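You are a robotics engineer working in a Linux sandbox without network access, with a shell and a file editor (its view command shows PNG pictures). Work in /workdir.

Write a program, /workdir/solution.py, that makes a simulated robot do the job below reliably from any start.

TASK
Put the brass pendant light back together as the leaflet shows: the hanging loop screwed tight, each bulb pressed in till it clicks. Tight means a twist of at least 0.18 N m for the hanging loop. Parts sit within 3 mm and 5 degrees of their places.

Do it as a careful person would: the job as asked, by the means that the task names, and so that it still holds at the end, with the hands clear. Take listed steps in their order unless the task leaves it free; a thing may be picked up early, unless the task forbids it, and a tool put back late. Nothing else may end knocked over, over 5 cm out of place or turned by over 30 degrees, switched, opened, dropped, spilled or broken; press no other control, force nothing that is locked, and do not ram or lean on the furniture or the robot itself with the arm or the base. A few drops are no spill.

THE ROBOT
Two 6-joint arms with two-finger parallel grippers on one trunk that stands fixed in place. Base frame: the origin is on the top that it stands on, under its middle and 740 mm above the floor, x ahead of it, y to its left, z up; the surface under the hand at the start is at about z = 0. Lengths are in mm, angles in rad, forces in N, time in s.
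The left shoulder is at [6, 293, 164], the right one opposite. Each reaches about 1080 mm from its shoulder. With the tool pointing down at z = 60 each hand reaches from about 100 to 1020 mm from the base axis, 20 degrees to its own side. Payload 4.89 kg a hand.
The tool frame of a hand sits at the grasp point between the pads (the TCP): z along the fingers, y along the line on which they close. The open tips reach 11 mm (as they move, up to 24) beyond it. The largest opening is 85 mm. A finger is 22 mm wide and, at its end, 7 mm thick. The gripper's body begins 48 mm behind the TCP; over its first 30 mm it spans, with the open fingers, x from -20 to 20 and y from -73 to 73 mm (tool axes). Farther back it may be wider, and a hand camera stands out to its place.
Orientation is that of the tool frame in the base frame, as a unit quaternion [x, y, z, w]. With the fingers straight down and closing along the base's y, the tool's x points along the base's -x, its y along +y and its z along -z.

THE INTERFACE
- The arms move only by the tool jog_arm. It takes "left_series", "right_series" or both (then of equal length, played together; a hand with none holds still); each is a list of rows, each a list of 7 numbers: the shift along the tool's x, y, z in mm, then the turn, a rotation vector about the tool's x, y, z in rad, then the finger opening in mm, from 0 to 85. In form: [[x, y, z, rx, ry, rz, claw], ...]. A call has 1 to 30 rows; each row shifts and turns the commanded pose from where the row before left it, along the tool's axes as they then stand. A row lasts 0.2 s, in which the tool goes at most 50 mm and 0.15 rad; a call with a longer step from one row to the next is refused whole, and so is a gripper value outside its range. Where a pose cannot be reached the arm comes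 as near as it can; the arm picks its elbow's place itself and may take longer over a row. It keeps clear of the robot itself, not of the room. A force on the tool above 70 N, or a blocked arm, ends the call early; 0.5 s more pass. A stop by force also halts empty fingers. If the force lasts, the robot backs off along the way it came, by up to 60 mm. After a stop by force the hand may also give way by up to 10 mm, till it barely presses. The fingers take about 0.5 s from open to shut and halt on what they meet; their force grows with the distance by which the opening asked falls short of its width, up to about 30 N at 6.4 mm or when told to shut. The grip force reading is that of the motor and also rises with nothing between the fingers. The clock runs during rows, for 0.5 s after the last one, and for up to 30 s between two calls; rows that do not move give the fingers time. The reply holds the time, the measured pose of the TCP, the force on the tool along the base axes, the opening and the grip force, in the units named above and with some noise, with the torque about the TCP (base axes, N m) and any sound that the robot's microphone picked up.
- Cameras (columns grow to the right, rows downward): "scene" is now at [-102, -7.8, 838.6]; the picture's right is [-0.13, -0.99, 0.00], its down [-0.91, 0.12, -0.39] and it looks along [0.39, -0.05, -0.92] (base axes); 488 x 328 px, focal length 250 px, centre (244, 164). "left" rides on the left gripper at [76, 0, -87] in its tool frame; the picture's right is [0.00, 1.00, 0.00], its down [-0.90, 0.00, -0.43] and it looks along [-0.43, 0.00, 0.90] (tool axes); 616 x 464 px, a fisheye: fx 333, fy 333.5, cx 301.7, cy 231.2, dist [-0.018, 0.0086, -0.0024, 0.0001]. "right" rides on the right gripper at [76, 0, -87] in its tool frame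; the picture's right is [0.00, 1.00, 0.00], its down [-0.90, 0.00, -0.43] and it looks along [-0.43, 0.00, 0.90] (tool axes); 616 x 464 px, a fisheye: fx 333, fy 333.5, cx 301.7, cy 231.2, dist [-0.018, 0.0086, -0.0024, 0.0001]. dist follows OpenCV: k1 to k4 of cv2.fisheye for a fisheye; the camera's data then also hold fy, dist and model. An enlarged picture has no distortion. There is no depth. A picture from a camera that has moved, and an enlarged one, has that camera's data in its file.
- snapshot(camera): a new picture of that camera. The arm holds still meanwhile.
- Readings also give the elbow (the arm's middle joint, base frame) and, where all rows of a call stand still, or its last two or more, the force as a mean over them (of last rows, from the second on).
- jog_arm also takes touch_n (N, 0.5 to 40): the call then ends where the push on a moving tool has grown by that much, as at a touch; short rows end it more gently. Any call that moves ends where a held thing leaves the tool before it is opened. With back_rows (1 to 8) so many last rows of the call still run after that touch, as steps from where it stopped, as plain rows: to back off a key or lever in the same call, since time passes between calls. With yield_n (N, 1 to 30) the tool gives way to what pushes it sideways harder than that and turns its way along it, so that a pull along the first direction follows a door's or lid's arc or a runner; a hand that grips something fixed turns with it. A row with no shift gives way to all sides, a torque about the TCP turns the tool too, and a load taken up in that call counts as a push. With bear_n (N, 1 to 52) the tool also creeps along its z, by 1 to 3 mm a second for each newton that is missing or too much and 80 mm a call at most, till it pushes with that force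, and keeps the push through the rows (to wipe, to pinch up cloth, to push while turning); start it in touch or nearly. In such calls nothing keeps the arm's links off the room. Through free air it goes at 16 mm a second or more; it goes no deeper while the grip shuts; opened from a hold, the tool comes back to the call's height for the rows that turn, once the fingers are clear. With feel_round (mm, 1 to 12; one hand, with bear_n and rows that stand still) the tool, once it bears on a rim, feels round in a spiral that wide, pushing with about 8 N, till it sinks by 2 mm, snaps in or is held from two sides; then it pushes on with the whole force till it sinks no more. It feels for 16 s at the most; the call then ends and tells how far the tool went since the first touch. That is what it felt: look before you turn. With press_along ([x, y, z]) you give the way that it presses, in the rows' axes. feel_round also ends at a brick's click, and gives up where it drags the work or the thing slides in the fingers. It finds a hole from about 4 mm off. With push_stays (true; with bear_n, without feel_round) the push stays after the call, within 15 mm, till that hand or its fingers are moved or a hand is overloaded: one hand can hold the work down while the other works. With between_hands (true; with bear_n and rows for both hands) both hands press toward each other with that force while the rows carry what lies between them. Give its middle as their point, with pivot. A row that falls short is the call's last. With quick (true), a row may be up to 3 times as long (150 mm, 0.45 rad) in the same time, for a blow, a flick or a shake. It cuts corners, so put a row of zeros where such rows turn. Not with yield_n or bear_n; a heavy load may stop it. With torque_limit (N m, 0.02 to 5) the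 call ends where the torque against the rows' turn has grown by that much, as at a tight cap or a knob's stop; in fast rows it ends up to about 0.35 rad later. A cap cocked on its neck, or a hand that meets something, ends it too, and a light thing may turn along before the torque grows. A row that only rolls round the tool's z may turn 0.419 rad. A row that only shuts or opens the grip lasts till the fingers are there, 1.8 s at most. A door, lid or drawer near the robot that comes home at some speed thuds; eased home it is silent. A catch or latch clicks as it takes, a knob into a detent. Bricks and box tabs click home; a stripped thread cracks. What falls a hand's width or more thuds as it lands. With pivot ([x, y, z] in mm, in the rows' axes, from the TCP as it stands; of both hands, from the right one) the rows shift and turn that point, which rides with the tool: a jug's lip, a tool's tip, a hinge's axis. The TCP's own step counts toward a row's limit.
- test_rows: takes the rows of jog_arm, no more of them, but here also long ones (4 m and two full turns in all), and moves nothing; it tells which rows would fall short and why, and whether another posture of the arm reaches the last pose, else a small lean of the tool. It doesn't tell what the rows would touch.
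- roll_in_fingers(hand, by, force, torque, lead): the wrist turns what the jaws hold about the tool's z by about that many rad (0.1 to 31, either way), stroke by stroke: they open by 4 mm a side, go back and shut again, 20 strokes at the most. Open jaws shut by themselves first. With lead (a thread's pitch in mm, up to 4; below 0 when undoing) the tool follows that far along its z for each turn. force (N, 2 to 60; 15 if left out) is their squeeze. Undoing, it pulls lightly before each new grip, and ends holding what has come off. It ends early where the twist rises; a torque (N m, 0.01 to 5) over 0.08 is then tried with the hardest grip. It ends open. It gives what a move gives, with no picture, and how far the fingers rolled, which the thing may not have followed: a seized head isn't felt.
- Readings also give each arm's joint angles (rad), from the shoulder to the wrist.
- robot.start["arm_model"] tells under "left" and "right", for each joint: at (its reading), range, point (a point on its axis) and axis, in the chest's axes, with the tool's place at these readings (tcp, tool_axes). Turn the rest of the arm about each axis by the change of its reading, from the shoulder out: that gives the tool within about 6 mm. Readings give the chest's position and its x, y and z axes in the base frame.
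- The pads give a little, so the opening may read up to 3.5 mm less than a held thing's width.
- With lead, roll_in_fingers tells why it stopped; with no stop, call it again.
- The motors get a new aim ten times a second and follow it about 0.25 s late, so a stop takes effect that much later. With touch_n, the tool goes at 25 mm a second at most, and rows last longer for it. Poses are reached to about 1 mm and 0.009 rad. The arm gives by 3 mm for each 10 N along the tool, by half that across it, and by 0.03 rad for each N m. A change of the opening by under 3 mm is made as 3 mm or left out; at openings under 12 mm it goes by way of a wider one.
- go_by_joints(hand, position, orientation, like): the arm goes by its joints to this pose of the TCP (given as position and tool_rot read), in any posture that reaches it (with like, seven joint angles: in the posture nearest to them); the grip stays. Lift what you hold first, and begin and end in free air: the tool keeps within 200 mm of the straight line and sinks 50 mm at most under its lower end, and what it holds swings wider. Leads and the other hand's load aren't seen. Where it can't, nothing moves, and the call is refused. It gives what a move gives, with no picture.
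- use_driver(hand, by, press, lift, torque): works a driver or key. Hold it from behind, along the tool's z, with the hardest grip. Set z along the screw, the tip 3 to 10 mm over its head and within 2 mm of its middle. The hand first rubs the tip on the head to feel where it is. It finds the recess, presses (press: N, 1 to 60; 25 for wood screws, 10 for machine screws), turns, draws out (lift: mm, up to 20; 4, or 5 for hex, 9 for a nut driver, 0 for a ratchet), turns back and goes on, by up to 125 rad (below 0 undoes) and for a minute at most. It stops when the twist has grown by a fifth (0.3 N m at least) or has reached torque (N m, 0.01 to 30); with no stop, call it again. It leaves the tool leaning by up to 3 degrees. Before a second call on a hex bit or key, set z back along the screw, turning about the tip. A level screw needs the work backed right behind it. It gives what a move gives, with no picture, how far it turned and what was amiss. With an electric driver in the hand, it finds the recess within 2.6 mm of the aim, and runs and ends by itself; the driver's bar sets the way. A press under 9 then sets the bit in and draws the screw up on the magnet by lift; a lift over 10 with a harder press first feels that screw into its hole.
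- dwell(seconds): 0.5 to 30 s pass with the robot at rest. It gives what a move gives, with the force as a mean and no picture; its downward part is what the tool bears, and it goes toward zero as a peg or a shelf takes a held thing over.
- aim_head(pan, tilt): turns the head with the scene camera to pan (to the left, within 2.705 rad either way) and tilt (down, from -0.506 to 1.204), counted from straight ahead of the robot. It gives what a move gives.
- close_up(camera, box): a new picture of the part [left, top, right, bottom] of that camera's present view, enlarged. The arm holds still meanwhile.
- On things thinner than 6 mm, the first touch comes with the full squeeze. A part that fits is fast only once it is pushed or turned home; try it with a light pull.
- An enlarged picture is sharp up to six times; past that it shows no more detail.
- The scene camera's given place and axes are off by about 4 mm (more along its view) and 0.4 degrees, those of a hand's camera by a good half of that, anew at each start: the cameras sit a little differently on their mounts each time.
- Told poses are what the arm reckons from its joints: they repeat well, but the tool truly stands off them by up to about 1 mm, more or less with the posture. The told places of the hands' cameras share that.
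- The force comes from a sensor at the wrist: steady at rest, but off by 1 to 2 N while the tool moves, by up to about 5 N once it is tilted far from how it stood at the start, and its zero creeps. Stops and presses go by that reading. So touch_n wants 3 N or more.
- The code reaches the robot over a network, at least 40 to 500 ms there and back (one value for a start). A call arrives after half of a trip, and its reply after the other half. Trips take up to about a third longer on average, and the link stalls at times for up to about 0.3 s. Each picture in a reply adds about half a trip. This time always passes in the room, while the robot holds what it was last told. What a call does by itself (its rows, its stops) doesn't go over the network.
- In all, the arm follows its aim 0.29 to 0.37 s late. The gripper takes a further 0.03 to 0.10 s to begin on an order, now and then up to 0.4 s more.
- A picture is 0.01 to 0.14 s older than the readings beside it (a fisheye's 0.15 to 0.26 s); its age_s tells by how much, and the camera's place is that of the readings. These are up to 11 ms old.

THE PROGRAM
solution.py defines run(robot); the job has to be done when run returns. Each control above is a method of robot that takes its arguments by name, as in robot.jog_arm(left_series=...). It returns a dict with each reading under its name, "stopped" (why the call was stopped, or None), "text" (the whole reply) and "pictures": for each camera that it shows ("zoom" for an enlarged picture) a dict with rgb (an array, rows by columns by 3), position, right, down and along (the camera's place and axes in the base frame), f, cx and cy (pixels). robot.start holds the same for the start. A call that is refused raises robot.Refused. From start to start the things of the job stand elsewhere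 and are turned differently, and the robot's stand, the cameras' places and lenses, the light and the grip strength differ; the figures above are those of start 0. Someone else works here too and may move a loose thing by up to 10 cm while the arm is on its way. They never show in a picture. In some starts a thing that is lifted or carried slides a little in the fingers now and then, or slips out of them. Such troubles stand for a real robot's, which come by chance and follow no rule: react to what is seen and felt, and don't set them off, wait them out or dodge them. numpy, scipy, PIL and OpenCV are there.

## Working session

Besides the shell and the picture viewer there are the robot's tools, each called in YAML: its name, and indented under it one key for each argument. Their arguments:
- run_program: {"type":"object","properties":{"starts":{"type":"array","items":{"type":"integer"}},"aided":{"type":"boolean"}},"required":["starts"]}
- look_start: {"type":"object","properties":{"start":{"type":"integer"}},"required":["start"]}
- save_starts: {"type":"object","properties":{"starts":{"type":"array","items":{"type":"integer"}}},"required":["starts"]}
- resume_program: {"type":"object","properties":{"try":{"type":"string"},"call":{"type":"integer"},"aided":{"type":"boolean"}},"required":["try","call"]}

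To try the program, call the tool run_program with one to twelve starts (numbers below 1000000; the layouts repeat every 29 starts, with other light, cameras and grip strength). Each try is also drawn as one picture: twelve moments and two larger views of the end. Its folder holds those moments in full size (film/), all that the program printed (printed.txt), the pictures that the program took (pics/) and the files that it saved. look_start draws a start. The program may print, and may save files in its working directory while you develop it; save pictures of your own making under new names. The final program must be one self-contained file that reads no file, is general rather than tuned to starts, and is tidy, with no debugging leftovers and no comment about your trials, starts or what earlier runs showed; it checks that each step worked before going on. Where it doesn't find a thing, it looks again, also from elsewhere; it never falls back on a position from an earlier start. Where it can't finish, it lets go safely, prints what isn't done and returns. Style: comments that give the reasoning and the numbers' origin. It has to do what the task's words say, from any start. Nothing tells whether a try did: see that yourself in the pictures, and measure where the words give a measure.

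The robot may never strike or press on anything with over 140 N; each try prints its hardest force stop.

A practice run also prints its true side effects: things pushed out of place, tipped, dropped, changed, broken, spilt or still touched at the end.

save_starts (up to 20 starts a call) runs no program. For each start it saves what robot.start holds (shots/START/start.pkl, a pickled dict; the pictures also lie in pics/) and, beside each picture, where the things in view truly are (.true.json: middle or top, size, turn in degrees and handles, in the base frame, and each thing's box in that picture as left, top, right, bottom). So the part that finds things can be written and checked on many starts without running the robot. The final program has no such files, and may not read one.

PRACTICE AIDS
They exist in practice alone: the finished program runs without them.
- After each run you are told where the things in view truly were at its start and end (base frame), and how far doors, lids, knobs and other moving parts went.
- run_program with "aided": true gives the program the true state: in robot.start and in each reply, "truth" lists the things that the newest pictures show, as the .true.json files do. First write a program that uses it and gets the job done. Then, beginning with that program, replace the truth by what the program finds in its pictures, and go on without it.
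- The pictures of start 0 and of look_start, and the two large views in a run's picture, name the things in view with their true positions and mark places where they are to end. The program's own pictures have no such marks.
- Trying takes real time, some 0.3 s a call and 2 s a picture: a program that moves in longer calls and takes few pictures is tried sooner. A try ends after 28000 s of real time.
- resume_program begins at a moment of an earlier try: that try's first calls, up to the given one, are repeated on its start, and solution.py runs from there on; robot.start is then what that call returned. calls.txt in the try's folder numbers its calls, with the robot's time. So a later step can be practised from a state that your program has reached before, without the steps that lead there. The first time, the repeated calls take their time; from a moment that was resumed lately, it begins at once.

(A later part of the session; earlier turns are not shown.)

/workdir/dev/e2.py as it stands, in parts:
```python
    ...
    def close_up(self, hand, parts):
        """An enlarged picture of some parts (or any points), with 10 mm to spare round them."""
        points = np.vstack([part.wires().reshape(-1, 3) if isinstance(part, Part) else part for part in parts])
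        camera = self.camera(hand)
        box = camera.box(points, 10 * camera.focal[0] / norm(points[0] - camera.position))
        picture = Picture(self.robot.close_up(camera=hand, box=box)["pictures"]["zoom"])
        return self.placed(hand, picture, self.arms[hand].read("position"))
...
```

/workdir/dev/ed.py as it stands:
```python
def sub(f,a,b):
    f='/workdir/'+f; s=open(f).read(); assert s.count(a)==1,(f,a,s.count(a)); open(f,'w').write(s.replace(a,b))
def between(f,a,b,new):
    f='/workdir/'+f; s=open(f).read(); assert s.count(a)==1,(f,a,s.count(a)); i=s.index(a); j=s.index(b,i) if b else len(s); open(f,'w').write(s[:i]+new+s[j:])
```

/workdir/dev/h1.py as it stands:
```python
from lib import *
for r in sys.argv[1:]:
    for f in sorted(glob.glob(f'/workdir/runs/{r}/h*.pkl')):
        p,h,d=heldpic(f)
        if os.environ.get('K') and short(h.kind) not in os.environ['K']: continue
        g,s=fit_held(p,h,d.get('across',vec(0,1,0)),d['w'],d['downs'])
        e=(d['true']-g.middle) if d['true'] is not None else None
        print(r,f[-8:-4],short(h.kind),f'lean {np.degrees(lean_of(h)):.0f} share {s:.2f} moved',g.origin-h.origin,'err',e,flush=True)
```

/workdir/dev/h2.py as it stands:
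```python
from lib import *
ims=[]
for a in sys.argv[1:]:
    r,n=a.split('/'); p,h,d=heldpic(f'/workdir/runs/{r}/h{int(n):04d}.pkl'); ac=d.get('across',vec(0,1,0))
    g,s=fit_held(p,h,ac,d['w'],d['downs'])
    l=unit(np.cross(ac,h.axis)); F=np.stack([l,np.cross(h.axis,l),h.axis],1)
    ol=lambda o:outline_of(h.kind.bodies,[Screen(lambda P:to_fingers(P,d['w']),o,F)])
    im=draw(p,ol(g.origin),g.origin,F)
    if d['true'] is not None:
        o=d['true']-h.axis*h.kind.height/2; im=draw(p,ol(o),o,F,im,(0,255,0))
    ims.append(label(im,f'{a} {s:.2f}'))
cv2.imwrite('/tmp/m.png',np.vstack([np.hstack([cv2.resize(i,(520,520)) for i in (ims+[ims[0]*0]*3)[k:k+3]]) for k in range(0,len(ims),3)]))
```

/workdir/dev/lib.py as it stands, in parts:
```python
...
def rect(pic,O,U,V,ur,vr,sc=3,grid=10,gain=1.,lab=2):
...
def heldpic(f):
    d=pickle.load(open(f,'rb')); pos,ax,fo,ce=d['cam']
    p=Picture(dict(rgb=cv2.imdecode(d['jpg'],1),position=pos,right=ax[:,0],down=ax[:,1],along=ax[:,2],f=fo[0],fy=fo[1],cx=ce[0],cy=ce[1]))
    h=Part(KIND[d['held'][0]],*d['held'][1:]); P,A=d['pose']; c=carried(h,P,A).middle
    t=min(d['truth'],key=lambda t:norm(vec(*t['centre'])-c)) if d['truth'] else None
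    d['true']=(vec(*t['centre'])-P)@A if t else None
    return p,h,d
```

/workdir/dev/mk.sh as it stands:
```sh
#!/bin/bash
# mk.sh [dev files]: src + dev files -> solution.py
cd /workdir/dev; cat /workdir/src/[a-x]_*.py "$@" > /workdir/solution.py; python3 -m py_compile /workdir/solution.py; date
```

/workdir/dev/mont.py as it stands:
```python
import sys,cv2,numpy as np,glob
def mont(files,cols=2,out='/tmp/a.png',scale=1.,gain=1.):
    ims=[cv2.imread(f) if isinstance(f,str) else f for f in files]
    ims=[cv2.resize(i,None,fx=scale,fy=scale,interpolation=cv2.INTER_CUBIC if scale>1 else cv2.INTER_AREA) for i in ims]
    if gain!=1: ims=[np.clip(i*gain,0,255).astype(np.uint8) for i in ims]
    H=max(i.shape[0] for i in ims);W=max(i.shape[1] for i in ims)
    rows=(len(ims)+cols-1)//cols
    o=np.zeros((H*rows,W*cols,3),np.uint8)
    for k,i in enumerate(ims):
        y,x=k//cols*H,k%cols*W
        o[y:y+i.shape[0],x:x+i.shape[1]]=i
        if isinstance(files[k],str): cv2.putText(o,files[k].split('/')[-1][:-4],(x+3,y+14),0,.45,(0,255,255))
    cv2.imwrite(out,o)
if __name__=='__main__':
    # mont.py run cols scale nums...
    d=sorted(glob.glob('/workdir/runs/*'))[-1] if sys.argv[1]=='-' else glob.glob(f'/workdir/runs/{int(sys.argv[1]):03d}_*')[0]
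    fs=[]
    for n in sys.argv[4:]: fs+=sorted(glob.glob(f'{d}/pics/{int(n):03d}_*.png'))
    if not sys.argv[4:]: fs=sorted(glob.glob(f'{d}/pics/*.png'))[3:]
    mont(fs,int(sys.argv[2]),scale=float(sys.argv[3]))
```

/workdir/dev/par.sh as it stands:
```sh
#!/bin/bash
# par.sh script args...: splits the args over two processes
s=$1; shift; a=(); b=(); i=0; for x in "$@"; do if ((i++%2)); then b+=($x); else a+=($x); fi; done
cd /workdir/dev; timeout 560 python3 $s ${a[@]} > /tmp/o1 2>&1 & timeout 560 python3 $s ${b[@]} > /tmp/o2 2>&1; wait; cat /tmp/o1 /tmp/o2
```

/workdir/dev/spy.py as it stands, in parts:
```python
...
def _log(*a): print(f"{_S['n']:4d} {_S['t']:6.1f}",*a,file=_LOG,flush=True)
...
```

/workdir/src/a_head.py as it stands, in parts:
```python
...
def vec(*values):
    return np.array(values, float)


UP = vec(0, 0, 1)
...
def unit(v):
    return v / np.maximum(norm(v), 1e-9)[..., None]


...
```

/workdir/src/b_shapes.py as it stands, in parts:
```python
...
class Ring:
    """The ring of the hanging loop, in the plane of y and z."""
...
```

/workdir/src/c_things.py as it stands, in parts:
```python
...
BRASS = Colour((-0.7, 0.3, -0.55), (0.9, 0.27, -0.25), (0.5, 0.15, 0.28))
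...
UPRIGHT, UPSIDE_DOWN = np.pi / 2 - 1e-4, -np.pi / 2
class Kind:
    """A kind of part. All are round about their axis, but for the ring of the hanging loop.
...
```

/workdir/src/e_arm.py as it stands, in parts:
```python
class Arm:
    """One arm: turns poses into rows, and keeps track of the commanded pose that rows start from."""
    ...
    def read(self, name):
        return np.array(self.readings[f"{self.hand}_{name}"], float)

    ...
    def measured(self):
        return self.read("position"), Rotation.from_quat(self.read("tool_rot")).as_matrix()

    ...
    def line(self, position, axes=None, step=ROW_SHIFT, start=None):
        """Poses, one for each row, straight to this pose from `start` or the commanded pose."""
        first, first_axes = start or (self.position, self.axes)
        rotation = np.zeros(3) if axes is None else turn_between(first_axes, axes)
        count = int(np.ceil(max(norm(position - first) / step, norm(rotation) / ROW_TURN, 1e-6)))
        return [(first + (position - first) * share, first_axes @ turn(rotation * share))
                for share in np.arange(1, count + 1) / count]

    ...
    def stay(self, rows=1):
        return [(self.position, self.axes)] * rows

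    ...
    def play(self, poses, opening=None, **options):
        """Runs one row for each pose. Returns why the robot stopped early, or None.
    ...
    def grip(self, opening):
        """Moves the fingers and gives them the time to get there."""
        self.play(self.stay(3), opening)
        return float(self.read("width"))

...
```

```bash
cd /workdir/runs; grep -n "STEP loop" -A22 021_start9/log.txt | cut -c1-230 | head -40; sed -n 104,114p 021_start9/calls.txt | cut -c1-120; echo; grep "STEP loop" -A28 021_start22/log.txt | cut -c1-230 | head -34
```

```text
38:  90  164.8 STEP loop
39-  90  164.8   plan loop at [ 345.5 -163.7    9.6] right fit lean 77 tilt 30 w 26 gap 7.1 merit 18.4 (1s)
40-  96  176.2    rest loop [ 345.  -163.5    9.6] moved [ 0.3 -1.4  0. ] yaw -84 (-0) share 0.42 reach 7 true-est [-0.  -0.5 -0.6] tilt 107 yaw 6.0
41-  99  188.3       jog_ r {'touch_n': 5.0} at [ 344.2 -157.4   28.5] F [-0.7  0.5  1.3] w 40.0 |  []
42- 100  188.3    rest loop [ 344.7 -163.3    9.6] moved [-0.4  0.2  0. ] yaw -84 (0) share 0.38 reach 4 true-est [ 0.3 -0.7 -0.6] tilt 107 yaw 6.0
43- 101  192.0   gripped w 25.7 (25.8) gap 7.1
44- 102  194.2       jog_ r {'touch_n': 12.0} at [ 343.9 -157.3   53.2] F [-0.4  0.7 -0.1] w 25.7 |  []
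45- 107  205.3    held loop moved [0.1 0.  0. ] lean 77.4 (0.0) share 0.38 true-est [1.  0.7 0.5] tilt 0 yaw 121.0
46- 109  211.1   lined up peg None yaw 30 gap 6.5 miss [-0.6  0.2]
47- 110  214.5       jog_ r {'touch_n': 12.0} at [286.1 -37.9 170.7] F [ 2.8 -0.3  1.9] w 25.7 | stopped in row 12 (right hand): TOUCH; the []
48- 110  214.5   lowered to [-0.6  0.2 -0. ]
49- 114  219.9    seat loop -0.7 share 0.29 true-est [-0.7 -0.1  0.8] tilt 0 yaw 120.0
50: 114  219.9 STEP loop
51- 119  236.1       jog_ l {'touch_n': 5.0} at [300.8 -29.9 186.4] F [ 0.3 -0.4  0.4] w 50.0 |  []
52- 121  302.2       roll l {'by': 16, 'force': 25, 'torque': 0.32, 'lead': 1.5} at [300.1 -29.9 182.7] F [ 0.9 -0.3 -0.1] w 38.9 |  ['fingers rolled: 16.005', 'strokes: 7']
53- 122  362.9       roll l {'by': 16, 'force': 25, 'torque': 0.32, 'lead': 1.5} at [300.  -30.1 180.2] F [ 0.4 -0.2 -0.1] w 39.2 | the twist at the wrist rose to the torque asked for ['fingers rolled: 12.339', 'strokes: 7', 'stop
54- 125  366.9    seat loop -0.3 share 0.33 true-est [-0.7 -0.1  0.8] tilt 0 yaw -67.0
55- 125  366.9 STEP dish
56- 125  366.9   plan dish at [202.3  14.3   7.1] left fit lean 0 tilt 0 w 59 gap 6.9 merit 22.7 (1s)
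57- 129  373.8    rest dish [201.1  16.8   7.1] moved [-1.2  2.6  0. ] yaw 0 (0) share 0.83 reach 7 true-est [-0.1 -0.8 -0.1] tilt 0 yaw 45.0
58- 132  386.5       jog_ l {'touch_n': 5.0} at [201.2  17.   20. ] F [ 0.8 -0.1  0.6] w 73.2 |  []
59- 133  386.5    rest dish [200.7  16.6   7.1] moved [-0.4 -0.2  0. ] yaw 0 (0) share 0.69 reach 4 true-est [ 0.3 -0.6 -0.1] tilt 0 yaw 45.0
60- 134  389.5   gripped w 58.1 (58.8) gap 6.9
61- 135  391.6       jog_ l {'touch_n': 12.0} at [200.8  17.2  45.5] F [ 0.3 -0.6 -1. ] w 58.1 |  []
62- 139  397.4    held dish moved [0.3 0.  0.2] lean 0.2 (0.0) share 0.57 true-est [-0.4  0.4  0.6] tilt 0 yaw 0.0
63- 140  400.0   lined up peg 1 yaw 315 gap 17.6 miss [0.  0.2]
64- 141  405.9       jog_ l {'touch_n': 12.0} at [248.4  60.9  86.1] F [ 0.6 -0.3  1.1] w 58.1 | stopped in row 24 (left hand): TOUCH; the  []
65- 141  405.9   lowered to [-0.1 -0.1 -0.2]
66- 145  411.2    seat dish 1.0 share 0.44 true-est [-0.2 -0.3 -0.1] tilt 0 yaw 0.0
67- 145  411.2 STEP dish
68- 145  411.2   plan dish at [306.  274.7   7.1] left fit lean 0 tilt 0 w 59 gap 6.9 merit 23.0 (1s)
69- 149  417.4    rest dish [306.  274.6   7.1] moved [-0.1 -0.1  0. ] yaw 0 (0) share 0.83 reach 7 true-est [-1.  -0.6 -0.1] tilt 0 yaw 113.0
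70- 152  427.6       jog_ l {'touch_n': 5.0} at [306.2 274.8  20.4] F [ 0.8 -0.3  0.7] w 73.2 |  []
71- 153  427.6    rest dish [304.8 274.7   7.1] moved [-1.2  0.1  0. ] yaw 0 (0) share 0.66 reach 4 true-est [ 0.2 -0.7 -0.1] tilt 0 yaw 113.0
72- 154  430.2   gripped w 58.1 (58.8) gap 6.9
104 196.7 s test_rows
105 203.7 s jog_arm
106 205.3 s jog_arm
107 205.7 s close_up
108 209.7 s jog_arm
109 211.1 s jog_arm
110 214.5 s jog_arm
111 215.7 s jog_arm
112 217.5 s jog_arm
113 219.9 s jog_arm
114 220.3 s close_up

  90  169.9 STEP loop
  90  169.9   plan loop at [ 117.6 -276.     9.6] right fit lean 107 tilt 16 w 26 gap 3.4 merit 5.3 (2s)
  96  183.0    rest loop [ 116.3 -273.4    9.6] moved [-0.5 -0.2  0. ] yaw 174 (-1) share 0.42 reach 7 true-est [-1.3 -0.6 -0.6] tilt 107 yaw -97.0
  96  183.0    rest bulb [  83.2 -208.3    9.6] moved [0.9 2.  0. ] yaw -57 (-1) share 0.71 reach 5 true-est [-0.2  0.3  0.4] tilt 90 yaw 122.0
  99  197.3       jog_ r {'touch_n': 5.0} at [ 131.3 -269.7   33.6] F [-0.1  0.5 -0.1] w 39.6 |  []
 100  197.3    rest loop [ 115.4 -274.1    9.6] moved [-1.  -0.7  0. ] yaw 175 (1) share 0.34 reach 4 true-est [-0.4  0.1 -0.6] tilt 107 yaw -97.0
 101  200.2   gripped w 26.0 (25.8) gap 4.5
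 102  202.3       jog_ r {'touch_n': 12.0} at [ 130.8 -269.7   58.4] F [-0.6  0.8 -1.1] w 26.0 |  []
 108  222.7    held loop moved [-1.8  0.   2.4] lean 107.2 (0.0) share 0.30 true-est [ 1.1 -1.3 -0.1] tilt 0 yaw -154.0
 111  227.7    held loop moved [-0.   0.   0.1] lean 107.2 (0.0) share 0.30 true-est [ 0.9 -0.9 -0.9] tilt 0 yaw -154.0
 112  230.3   lined up peg None yaw 135 gap 4.7 miss [0.5 0. ]
 113  233.4       jog_ r {'touch_n': 12.0} at [315.4 -46.5 159.5] F [ 0.   1.7 -2.9] w 26.0 | stopped in row 11 (right hand): TOUCH; the []
 113  233.4   lowered to [-0.4 -0.3  0.8]
 115  236.3       jog_ r {} at [315.4 -46.4 159.6] F [ 0.1  1.9 -2.5] w 38.0 |  ['heard: thud']
 117  238.7    seat loop 3.5 share 0.18 true-est [  30.3 -103.9 -173.2] tilt 107 yaw -137.0
 121  254.3    seat loop 5.8 share 0.18 true-est [  30.3 -103.9 -173.2] tilt 107 yaw -137.0
 124  257.9    seat loop -6.0 share 0.22 true-est [  30.3 -103.9 -173.2] tilt 107 yaw -137.0
 124  257.9 STEP loop
 127  267.2       jog_ r {'touch_n': 5.0} at [300.5 -31.2 186.1] F [-0.5  0.  -0.2] w 50.0 |  []
 130  273.4 TROUBLE in step : the hanging loop is not on the rod
 130  273.4 RECOVER
 130  273.4 SURVEY
 152  302.2   CHANGE gone ['bulb[322. -95.  10.]'] new ['bulb[ 188. -154.   10.] r0.0 true-est [ 1.  -0.2  0.4] tilt 90 yaw 138.0', 'loop[ 330. -136.   10.] r-0.3 true-est [ 0.8  0.7 -0.6] tilt 107 yaw -137.0']
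 152  302.2   lamp [300.5 -30.5   0. ] 0.001 missing [] rack [ 230.5 -287.8    0. ] leaflet [428.8 329.5   0. ] (7s) ['shade[424.  47.]', 'shade[ 519. -318.]', 'shade[ 472. -428.]', 'sleeve[324.  39.]', 'sleeve[207.  68.]', 'sleev
 152  302.2 STEP loop
 152  302.2   plan loop at [ 330.2 -135.7    9.6] right fit lean 62 tilt 45 w 26 gap 7.1 merit 19.4 (2s)
 156  315.5    rest loop [ 330.3 -136.     9.6] moved [ 0.1 -0.3  0. ] yaw -45 (-5) share 0.40 reach 7 true-est [ 0.7  1.  -0.6] tilt 107 yaw -137.0
 159  327.8       jog_ r {'touch_n': 5.0} at [ 328.5 -134.1   25.7] F [-0.2  0.4 -1.7] w 40.0 |  []
 160  327.8    rest loop [ 330.8 -134.7    9.6] moved [0.5 1.3 0. ] yaw -44 (0) share 0.40 reach 4 true-est [ 0.2 -0.3 -0.6] tilt 107 yaw -137.0
 161  331.4   gripped w 25.6 (25.8) gap 7.1
 162  333.6       jog_ r {'touch_n': 12.0} at [ 328.9 -134.1   51. ] F [-0.4  0.3 -3.2] w 25.6 |  []
 167  344.5    held loop moved [0.2 0.  1.4] lean 62.3 (0.0) share 0.32 true-est [-0.7 -0.3  0.9] tilt 1 yaw -39.0
 169  350.1   lined up peg None yaw 45 gap 6.3 miss [-0.4 -0.5]
 170  353.2       jog_ r {'touch_n': 12.0} at [288.4 -41.4 175.3] F [-4.4  2.6 -1.5] w 25.6 | stopped in row 11 (right hand): TOUCH; the []
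```

```bash
cd /workdir/dev; python3 h2.py 021_start9/107 021_start13/143 021_start11/128 021_start23/105 021_start22/111 021_start22/167
```

```text
(no output)
```

View /tmp/m.png

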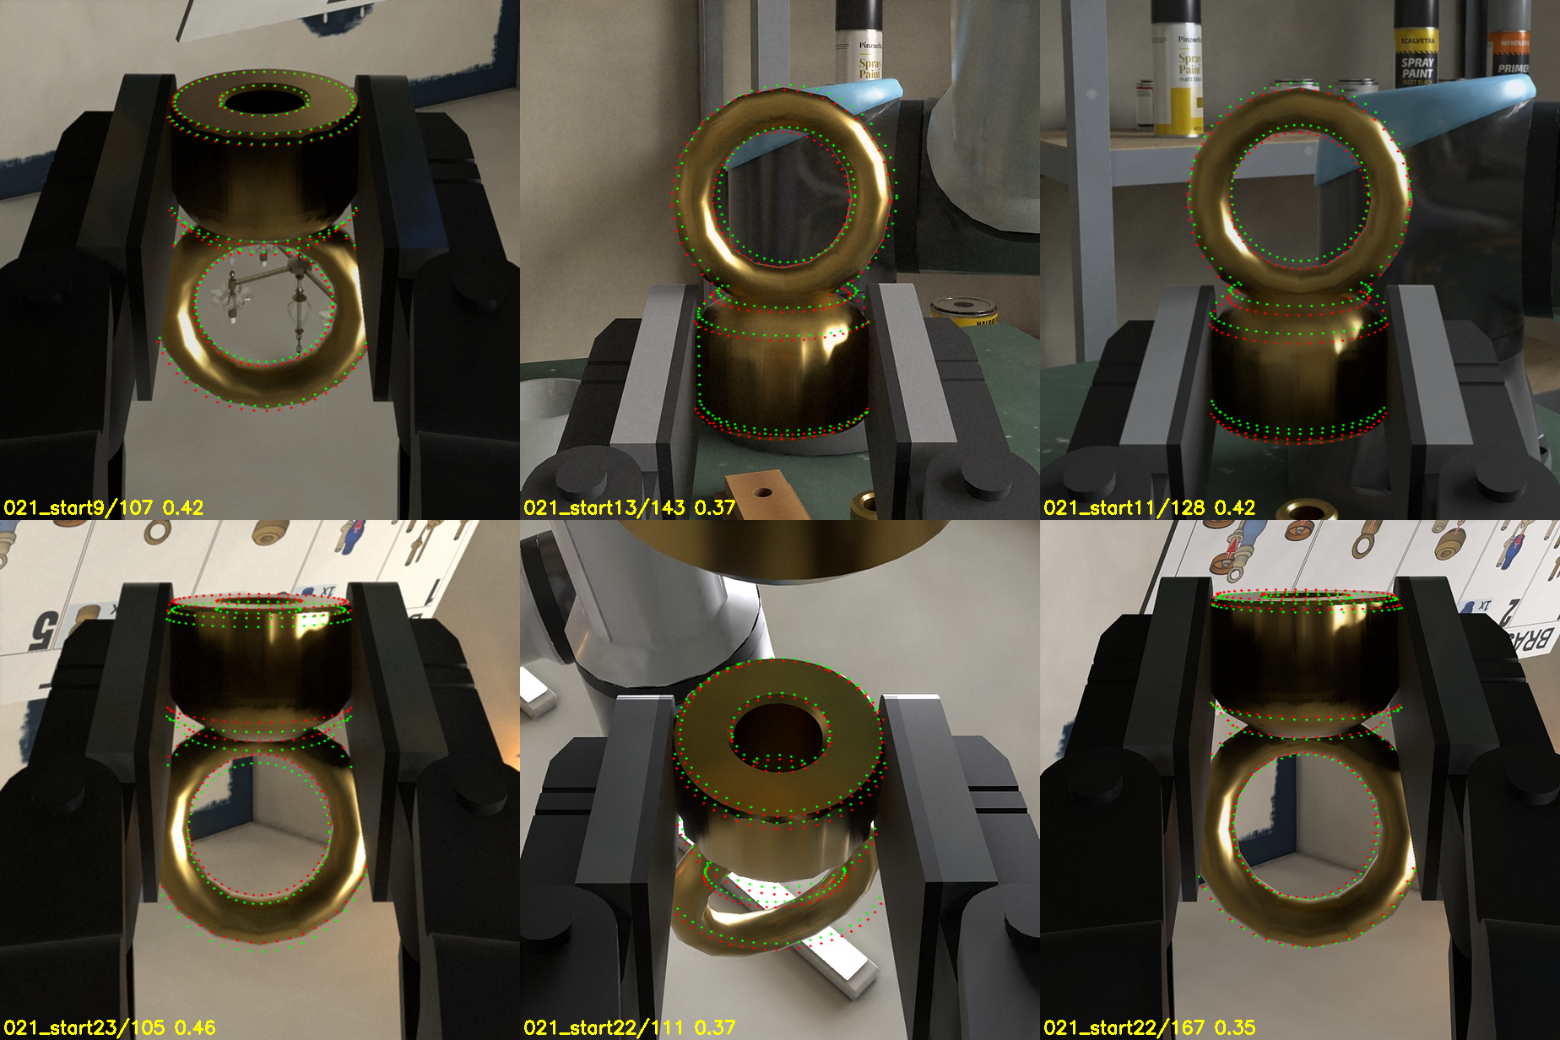

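```bash
cd /workdir/dev; cat > h4.py <<'EOF'
from lib import *
ims=[]
for a in ('021_start23/105','021_start11/128','021_start9/107'):
    r,n=a.split('/'); p,h,d=heldpic(f'/workdir/runs/{r}/h{int(n):04d}.pkl')
    o=h.origin
    ims.append(rect(p,o,(0,1,0),h.axis,(-20,20),(-6,50),sc=13,grid=2,gain=2.0,lab=2))
    print(a,unit(p.position-o)@h.axis)
cv2.imwrite('/tmp/m.png',np.hstack(ims))
p,h,d=heldpic('/workdir/runs/021_start22/h0111.pkl'); o=d['true']-h.axis*h.kind.height/2
a=rect(p,o,(0,1,0),np.cross(h.axis,(0,1,0)),(-16,16),(-16,16),sc=16,grid=2,gain=2.,lab=2)
p,h,d=heldpic('/workdir/runs/021_start9/h0107.pkl'); o=h.origin
b=rect(p,o,(0,1,0),np.cross(h.axis,(0,1,0)),(-16,16),(-16,16),sc=16,grid=2,gain=2.,lab=2)
cv2.imwrite('/tmp/m2.png',np.hstack([a,b]))
EOF
python3 h4.py
```

```text
021_start23/105 -0.0810156362437509
021_start11/128 0.3566064184321444
021_start9/107 -0.34273887208591386
```

View /tmp/m.png

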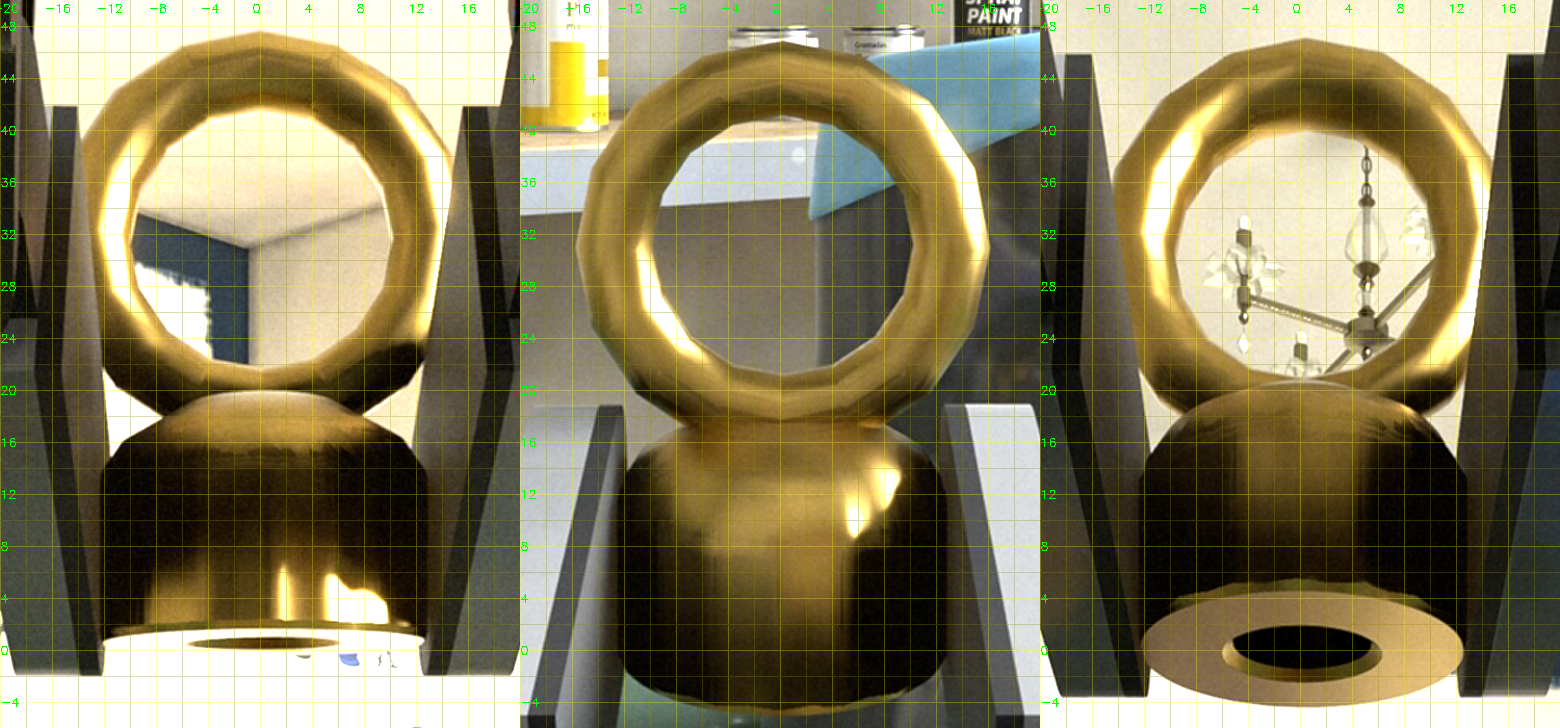

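View /tmp/m2.png

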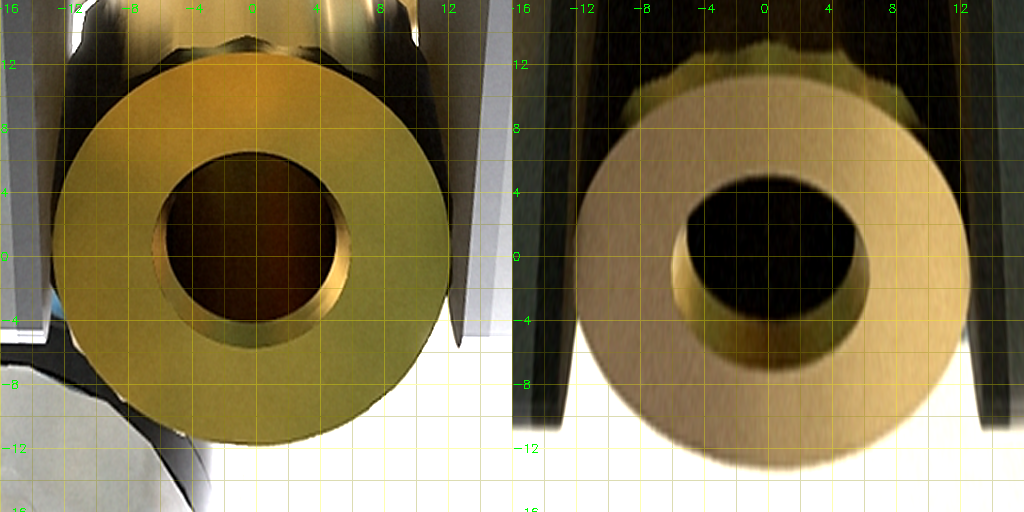

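```bash
cd /workdir/dev; python3 - <<'EOF'
from ed import *
between('src/c_things.py','LOOP = Kind(','DISH = Kind','''LOOP = Kind("hanging loop", 1, BRASS, [(0, 12.3), (0.7, 12.95), (12.8, 12.95), (15.5, 10.9), (18, 7)],
            [(18, 0), (12, 0), (12, 5.25), (0.9, 5.25), (0, 6.15)],
            (-0.3, UPRIGHT), grips=(8,), inset=6, seat=159, end_grips=((37, 31.5),), ring=Ring(31, 12.85, 2.9))
''')
EOF
K=loop ./par.sh h1.py 021_start9 021_start11 021_start13 021_start22 021_start23 020_start0 020_start1 020_start2 020_start3 2>&1 | grep -v "^ \|Trace"
cat > x10.py <<'EOF'

def experiment(robot):
    arm=Arm(robot,'right',dict(robot.start)); arm.opening=0.
    p0=arm.position.copy(); f0=arm.read('contact_force'); _log('start',p0,f0)
    def true():
        t=[t for t in robot.close_up(camera='right',box=[200,150,420,370])['truth'] if t['name']=='hanging loop']
        return t and (t[0]['centre'],t[0].get('tilt'))
    _log(true())
    for off in (0,1,2,3,-1,-2,-3):
        p=p0+vec(0,off,-22)
        arm.play(arm.line(p,step=10)+[(p,arm.axes)]*2); f0=arm.read('contact_force')
        st=arm.play(arm.line(p-10*UP,step=1.5),touch_n=12)
        _log('OFF',off,'at',arm.position-p0,'F',arm.read('contact_force')-f0,true())
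        arm.play(arm.line(arm.position-1.5*UP)*3)
        _log('   push',arm.measured[0]-p0,'F',arm.read('contact_force')-f0,'M',arm.read('moment'),true())
        c=arm.position.copy()
        for d in ((0,1.2),(0,-1.2),(1.2,0),(-1.2,0)):
            arm.play(arm.line(c+vec(*d,0))*3); _log('   wiggle',d,arm.measured[0]-p0,'F',arm.read('contact_force')-f0)
        arm.play(arm.line(c)*2)
        st=arm.play(arm.line(arm.position+8*UP,step=1.5),touch_n=8); _log('   up',st,arm.measured[0]-p0,arm.read('contact_force')-f0,true())
        if st: break
EOF
./mk.sh spy.py x10.py
```

```text
021_start9 0107 loop lean 77 share 0.56 moved [ 0.32 -0.    0.29] err [-0.79  0.08  0.82]
021_start13 0143 loop lean -107 share 0.48 moved [0.26 0.   0.14] err [0.67 0.85 0.12]
021_start23 0105 loop lean 62 share 0.53 moved [-0.38 -0.   -0.34] err [-0.86 -0.1  -0.61]
021_start11 0128 loop lean -107 share 0.59 moved [0.05 0.   0.03] err [0.58 0.2  1.23]
021_start22 0108 loop lean 107 share 0.40 moved [-0.74 -0.   -0.55] err [-1.35  0.15  1.25]
021_start22 0111 loop lean 107 share 0.41 moved [-0.52 -0.   -0.84] err [ 1.11  0.05 -0.56]
021_start22 0167 loop lean 62 share 0.42 moved [0.18 0.   0.37] err [-0.37  0.28  0.09]
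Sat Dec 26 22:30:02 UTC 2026
```

resume_program:
  try: "021_start9"
  call: 109
  aided: true

```text
start 9: the program ran to its end; ended at 229 s after 13 calls; force stops 0; side effects: ch loop is still touched; picture: runs/024_start9/film.png
truly, at the start (base frame, mm): amber glass dish middle [305.0, 274.0, 7.0], turned 113.0 degrees; candle sleeve middle [109.0, 105.0, 22.0], turned -97.0 degrees; frosted glass shade middle [324.0, -373.0, 50.0], turned 162.0 degrees; amber glass dish middle [201.0, 16.0, 7.0], turned 45.0 degrees; candle sleeve middle [35.0, 310.0, 22.0], turned -49.0 degrees; frosted glass shade middle [414.0, -305.0, 50.0], turned -5.0 degrees; amber glass dish middle [280.0, 389.0, 7.0], turned 47.0 degrees; candle sleeve middle [357.0, 135.0, 22.0], turned 28.0 degrees; frosted glass shade middle [497.0, -89.0, 50.0], turned 61.0 degrees; blue glass column middle [381.0, 66.0, 35.0], turned -72.0 degrees; brass collar middle [391.0, 244.0, 10.0], turned 118.0 degrees; candle bulb middle [213.0, -104.0, 10.0], turned 0.0 degrees; candle bulb middle [464.0, -211.0, 10.0], turned -24.0 degrees; candle bulb middle [529.0, -324.0, 10.0], turned -49.0 degrees; hanging loop middle [345.0, -164.0, 9.0], turned 6.0 degrees; leaflet middle [562.0, 300.0, 133.0], turned -99.0 degrees
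truly, at the end (base frame, mm): amber glass dish middle [305.0, 274.0, 7.0], turned 113.0 degrees; candle sleeve middle [109.0, 105.0, 22.0], turned -97.0 degrees; amber glass dish middle [201.0, 16.0, 7.0], turned 45.0 degrees; candle sleeve middle [35.0, 310.0, 22.0], turned -49.0 degrees; frosted glass shade middle [414.0, -305.0, 50.0], turned -5.0 degrees; amber glass dish middle [280.0, 389.0, 7.0], turned 47.0 degrees; candle sleeve middle [357.0, 135.0, 22.0], turned 28.0 degrees; frosted glass shade middle [497.0, -89.0, 50.0], turned 61.0 degrees; blue glass column middle [300.0, -30.0, 97.0], turned -87.0 degrees; brass collar middle [300.0, -30.0, 142.0], turned 74.0 degrees; candle bulb middle [213.0, -104.0, 10.0], turned 0.0 degrees; candle bulb middle [464.0, -211.0, 10.0], turned -24.0 degrees; candle bulb middle [529.0, -324.0, 10.0], turned -49.0 degrees; hanging loop middle [300.0, -30.0, 183.0], turned 121.0 degrees; bulb rack middle [230.0, -285.0, 7.0], turned -90.0 degrees; leaflet middle [562.0, 300.0, 133.0], turned -99.0 degrees
```

```bash
cd /workdir/runs; cut -c1-200 024_start9/log.txt
```

```text
   0    0.0 start [286.2 -37.6 196.7] [ 2.7 -0.8  0.7]
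   1    0.0 ([301.0, -29.0, 208.0], 0)
   3  215.9       jog_ r {'touch_n': 12} at [285.5 -38.5 170.9] F [3.2 0.  2.7] w 25.7 | stopped in row 7 (right hand): TOUCH; the  []
   4  215.9 OFF 0 at [ -0.7  -0.9 -25.8] F [ 0.2 -0.1  1.9] ([300.0, -30.0, 183.0], 0)
   6  217.9    push [ -0.7  -0.9 -25.8] F [-2.7 -0.1  3.7] M [0.2 0.3 0.3] ([300.0, -30.0, 183.0], 0)
   7  220.0    wiggle (0, 1.2) [ -0.7  -0.8 -25.8] F [-2.6 -3.5  3.9]
   8  221.5    wiggle (0, -1.2) [ -0.6  -0.9 -25.8] F [-2.7  3.1  4. ]
   9  223.1    wiggle (1.2, 0) [ -0.6  -0.9 -25.8] F [-5.6 -0.3  3.5]
  10  224.7    wiggle (-1.2, 0) [ -0.6  -0.9 -25.8] F [ 0.2 -0.4  4.2]
  12  227.9       jog_ r {'touch_n': 8} at [286.  -38.4 171. ] F [ 2.7 -0.5  1.9] w 25.7 | stopped in row 5 (right hand): TOUCH; the  []
  13  227.9    up stopped in row 5 (right hand): the force on the tool changed by as much as was asked; the commanded pose now lies on the row's line, as far along as the tool got [ -0.2  -0.8 -25.7] 
  13  227.9 FINAL [('dish', [305.0, 274.0, 7.0], 0), ('sleeve', [109.0, 105.0, 22.0], 0), ('shade', [324.0, -373.0, 50.0], 0), ('dish', [201.0, 16.0, 7.0], 0), ('sleeve', [35.0, 310.0, 22.0], 0), ('sh
  13  227.9 END cpu 2
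```

```bash
cd /workdir/dev; cat > x10.py <<'EOF'

def experiment(robot):
    arm=Arm(robot,'right',dict(robot.start)); arm.opening=0.
    p0=arm.position.copy()+vec(-.7,-.9,0); f0=arm.read('contact_force'); _log('start',p0,f0)
    for off in (5,4,3,2.5,2,1.6,1.2,.8):
        p=p0+vec(0,off,-20)
        arm.play(arm.line(p,step=10)+[(p,arm.axes)]*2); f0=arm.read('contact_force'); _log('ABOVE',off,arm.measured[0]-p0)
        st=arm.play(arm.line(p-12*UP,step=2),touch_n=12)
        _log('  OFF',off,'at',arm.position-p0,'F',arm.read('contact_force')-f0)
        st=arm.play(arm.line(arm.position+6*UP,step=1.5),touch_n=5); _log('   up',bool(st),arm.measured[0]-p0,arm.read('contact_force')-f0)
        if st: break
EOF
./mk.sh spy.py x10.py
```

```text
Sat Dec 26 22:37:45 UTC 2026
```

resume_program:
  try: "021_start9"
  call: 109

```text
start 9: the program ran to its end; ended at 239 s after 15 calls; force stops 0; side effects: ch loop is still touched; picture: runs/025_start9/film.png
truly, at the start (base frame, mm): amber glass dish middle [305.0, 274.0, 7.0], turned 113.0 degrees; candle sleeve middle [109.0, 105.0, 22.0], turned -97.0 degrees; frosted glass shade middle [324.0, -373.0, 50.0], turned 162.0 degrees; amber glass dish middle [201.0, 16.0, 7.0], turned 45.0 degrees; candle sleeve middle [35.0, 310.0, 22.0], turned -49.0 degrees; frosted glass shade middle [414.0, -305.0, 50.0], turned -5.0 degrees; amber glass dish middle [280.0, 389.0, 7.0], turned 47.0 degrees; candle sleeve middle [357.0, 135.0, 22.0], turned 28.0 degrees; frosted glass shade middle [497.0, -89.0, 50.0], turned 61.0 degrees; blue glass column middle [381.0, 66.0, 35.0], turned -72.0 degrees; brass collar middle [391.0, 244.0, 10.0], turned 118.0 degrees; candle bulb middle [213.0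, -104.0, 10.0], turned 0.0 degrees; candle bulb middle [464.0, -211.0, 10.0], turned -24.0 degrees; candle bulb middle [529.0, -324.0, 10.0], turned -49.0 degrees; hanging loop middle [345.0, -164.0, 9.0], turned 6.0 degrees; leaflet middle [562.0, 300.0, 133.0], turned -99.0 degrees
truly, at the end (base frame, mm): amber glass dish middle [305.0, 274.0, 7.0], turned 113.0 degrees; candle sleeve middle [109.0, 105.0, 22.0], turned -97.0 degrees; frosted glass shade middle [324.0, -373.0, 50.0], turned 162.0 degrees; amber glass dish middle [201.0, 16.0, 7.0], turned 45.0 degrees; candle sleeve middle [35.0, 310.0, 22.0], turned -49.0 degrees; frosted glass shade middle [414.0, -305.0, 50.0], turned -5.0 degrees; amber glass dish middle [280.0, 389.0, 7.0], turned 47.0 degrees; candle sleeve middle [357.0, 135.0, 22.0], turned 28.0 degrees; frosted glass shade middle [497.0, -89.0, 50.0], turned 61.0 degrees; blue glass column middle [300.0, -30.0, 97.0], turned -87.0 degrees; brass collar middle [300.0, -30.0, 142.0], turned 74.0 degrees; candle bulb middle [213.0, -104.0, 10.0], turned 0.0 degrees; candle bulb middle [464.0, -211.0, 10.0], turned -24.0 degrees; candle bulb middle [529.0, -324.0, 10.0], turned -49.0 degrees; hanging loop middle [300.0, -30.0, 183.0], turned 122.0 degrees; bulb rack middle [230.0, -285.0, 7.0], turned -90.0 degrees
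```

```bash
cd /workdir/runs; grep -v "jog_" 025_start9/log.txt | cut -c1-200
```

```text
   0    0.0 start [285.5 -38.5 196.7] [ 2.7 -0.8  0.7]
   1  213.1 ABOVE 5 [  0.3   4.7 -20.3]
   2  215.2   OFF 5 at [  0.2   4.6 -25.3] F [-0.4  0.2  0.2]
   3  217.0    up False [  0.4   4.6 -18.9] [ 0.2  0.1 -1.1]
   4  218.6 ABOVE 4 [  0.2   3.9 -20.3]
   5  220.7   OFF 4 at [  0.1   3.4 -25.2] F [ 1.1 -0.3  2.7]
   6  222.5    up False [  0.4   3.5 -19.3] [0.5 0.  0. ]
   7  224.1 ABOVE 3 [  0.4   3.6 -19.4]
   8  226.2   OFF 3 at [  0.3   3.4 -25.1] F [0.2 0.3 1.6]
   9  227.9    up False [  0.1   3.6 -19.2] [ 0.7 -0.2  0. ]
  10  229.5 ABOVE 2.5 [ -0.8   2.8 -20.5]
  11  231.6   OFF 2.5 at [ -1.    2.5 -25.3] F [-0.6  0.1  2.5]
  12  233.4    up False [ -0.5   2.6 -19.8] [-0.5 -0.3 -0.5]
  13  235.0 ABOVE 2 [  0.4   1.8 -19.8]
  14  237.2   OFF 2 at [  0.5   0.5 -26.1] F [ 1.  -3.7  1.3]
  15  238.7    up True [  0.5   0.9 -25.8] [-0.1 -0.9  2.5]
  15  238.7 FINAL []
  15  238.7 END cpu 2
```

```bash
cd /workdir/dev; cat > x10.py <<'EOF'

def experiment(robot):
    arm=Arm(robot,'right',dict(robot.start)); arm.opening=0.
    p0=arm.position.copy()+vec(-.7,-.9,0); f0=arm.read('contact_force'); _log('start',p0,f0)
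    p=p0+vec(2,3,-20)
    arm.play(arm.line(p,step=10)+[(p,arm.axes)]*2); f0=arm.read('contact_force'); _log('ABOVE',arm.measured[0]-p0)
    st=arm.play(arm.line(p-12*UP,step=2),touch_n=12)
    _log('  at',arm.position-p0,'F',arm.read('contact_force')-f0)
    for i in range(2):
        st=arm.play(arm.stay(3), bear_n=10, feel_round=5, press_along=(-UP @ arm.axes).tolist())
        _log('  felt',st,arm.position-p0,'F',arm.read('contact_force')-f0,arm.readings['text'][-400:])
        c=arm.measured[0]
        for h in (1.5,3,4.5):
            arm.play([(c+h*UP,arm.axes)]*4); _log('   pull',h,arm.measured[0]-p0,arm.read('contact_force')-f0)
        arm.play(arm.line(c,step=2)); _log('   back',arm.measured[0]-p0,arm.read('contact_force')-f0)
    arm.grip(40); arm.play(arm.stay(5))
EOF
./mk.sh spy.py x10.py
```

```text
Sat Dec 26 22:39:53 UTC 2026
```

resume_program:
  try: "021_start9"
  call: 109

```text
start 9: the program ran to its end; ended at 255 s after 14 calls; force stops 0; side effects: none; picture: runs/026_start9/film.png
truly, at the start (base frame, mm): amber glass dish middle [305.0, 274.0, 7.0], turned 113.0 degrees; candle sleeve middle [109.0, 105.0, 22.0], turned -97.0 degrees; frosted glass shade middle [324.0, -373.0, 50.0], turned 162.0 degrees; amber glass dish middle [201.0, 16.0, 7.0], turned 45.0 degrees; candle sleeve middle [35.0, 310.0, 22.0], turned -49.0 degrees; frosted glass shade middle [414.0, -305.0, 50.0], turned -5.0 degrees; amber glass dish middle [280.0, 389.0, 7.0], turned 47.0 degrees; candle sleeve middle [357.0, 135.0, 22.0], turned 28.0 degrees; frosted glass shade middle [497.0, -89.0, 50.0], turned 61.0 degrees; blue glass column middle [381.0, 66.0, 35.0], turned -72.0 degrees; brass collar middle [391.0, 244.0, 10.0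], turned 118.0 degrees; candle bulb middle [213.0, -104.0, 10.0], turned 0.0 degrees; candle bulb middle [464.0, -211.0, 10.0], turned -24.0 degrees; candle bulb middle [529.0, -324.0, 10.0], turned -49.0 degrees; hanging loop middle [345.0, -164.0, 9.0], turned 6.0 degrees; leaflet middle [562.0, 300.0, 133.0], turned -99.0 degrees
truly, at the end (base frame, mm): amber glass dish middle [305.0, 274.0, 7.0], turned 113.0 degrees; candle sleeve middle [109.0, 105.0, 22.0], turned -97.0 degrees; frosted glass shade middle [324.0, -373.0, 50.0], turned 162.0 degrees; amber glass dish middle [201.0, 16.0, 7.0], turned 45.0 degrees; candle sleeve middle [35.0, 310.0, 22.0], turned -49.0 degrees; frosted glass shade middle [414.0, -305.0, 50.0], turned -5.0 degrees; amber glass dish middle [280.0, 389.0, 7.0], turned 47.0 degrees; candle sleeve middle [357.0, 135.0, 22.0], turned 28.0 degrees; frosted glass shade middle [497.0, -89.0, 50.0], turned 61.0 degrees; blue glass column middle [300.0, -30.0, 97.0], turned -87.0 degrees; brass collar middle [300.0, -30.0, 142.0], turned 74.0 degrees; candle bulb middle [213.0, -104.0, 10.0], turned 0.0 degrees; candle bulb middle [464.0, -211.0, 10.0], turned -24.0 degrees; candle bulb middle [529.0, -324.0, 10.0], turned -49.0 degrees; hanging loop middle [300.0, -30.0, 183.0], turned 121.0 degrees; bulb rack middle [230.0, -285.0, 7.0], turned -90.0 degrees
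```

```bash
cd /workdir/runs; grep -v "^right\|^left\|^chest\|^head" 026_start9/log.txt | cut -c1-420
```

```text
   0    0.0 start [285.5 -38.5 196.7] [ 2.7 -0.8  0.7]
   1  213.1 ABOVE [  2.8   2.5 -20.1]
   2  215.2       jog_ r {'touch_n': 12} at [288.1 -36.2 171.1] F [2.8 0.2 1.6] w 25.7 | stopped in row 6 (right hand): TOUCH; the  []
   2  215.2   at [  2.6   2.3 -25.6] F [0.2 0.9 0.2]
   3  232.8       jog_ r {'bear_n': 10, 'feel_round': 5} at [286.8 -36.7 169. ] F [ 0.5  9.7 11.9] w 25.7 |  ['the right tool went since the first touch: [-1.1, -0.6, -2.2]']
   3  232.8   felt None [  1.3   1.8 -27.7] F [-2.1 10.4 10.5] .7
the right tool went since the first touch: [-1.1, -0.6, -2.2]
   4  234.6    pull 1.5 [  1.4   1.8 -27.6] [-2.4 10.1  3.2]
   5  236.3    pull 3 [  1.4   1.8 -27.5] [-2.4  9.7 -0.1]
   6  238.1    pull 4.5 [  1.5   1.4 -26.8] [-2.8  9.  -2.1]
   7  239.7    back [  1.6   1.2 -27.6] [-2.   7.2 10.2]
   8  244.3       jog_ r {'bear_n': 10, 'feel_round': 5} at [286.5 -36.2 169.1] F [ 4.5 -2.2  1.8] w 25.7 | stopped in row 3 (right hand): it sank and bears again, or is held from two sides; the com ['the right tool went since the first touch: [-0.5, 0.9, 0.0]']
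   8  244.3   felt stopped in row 3 (right hand): it sank and bears again, or is held from two sides; the commanded pose is now the measured one [  1.    2.3 -27.6] F [ 1.9 -1.5  0.4] 89.1, -198.7, 503.0]
the right tool went since the first touch: [-0.5, 0.9, 0.0]
stopped in row 3 (right hand): it sank and bears again, or is held from two sides; the commanded pose is now the measured one
   9  246.1    pull 1.5 [  1.1   2.2 -26. ] [ 0.7  0.3 -1.1]
  10  247.9    pull 3 [  1.2   2.3 -25. ] [ 0.4  0.4 -1.1]
  11  249.7    pull 4.5 [  1.3   2.2 -23.2] [ 1.   0.6 -1.5]
  12  251.3    back [  1.2   2.3 -27.5] [ 1.3  0.  -0.9]
  14  255.0 FINAL []
  14  255.0 END cpu 1
```

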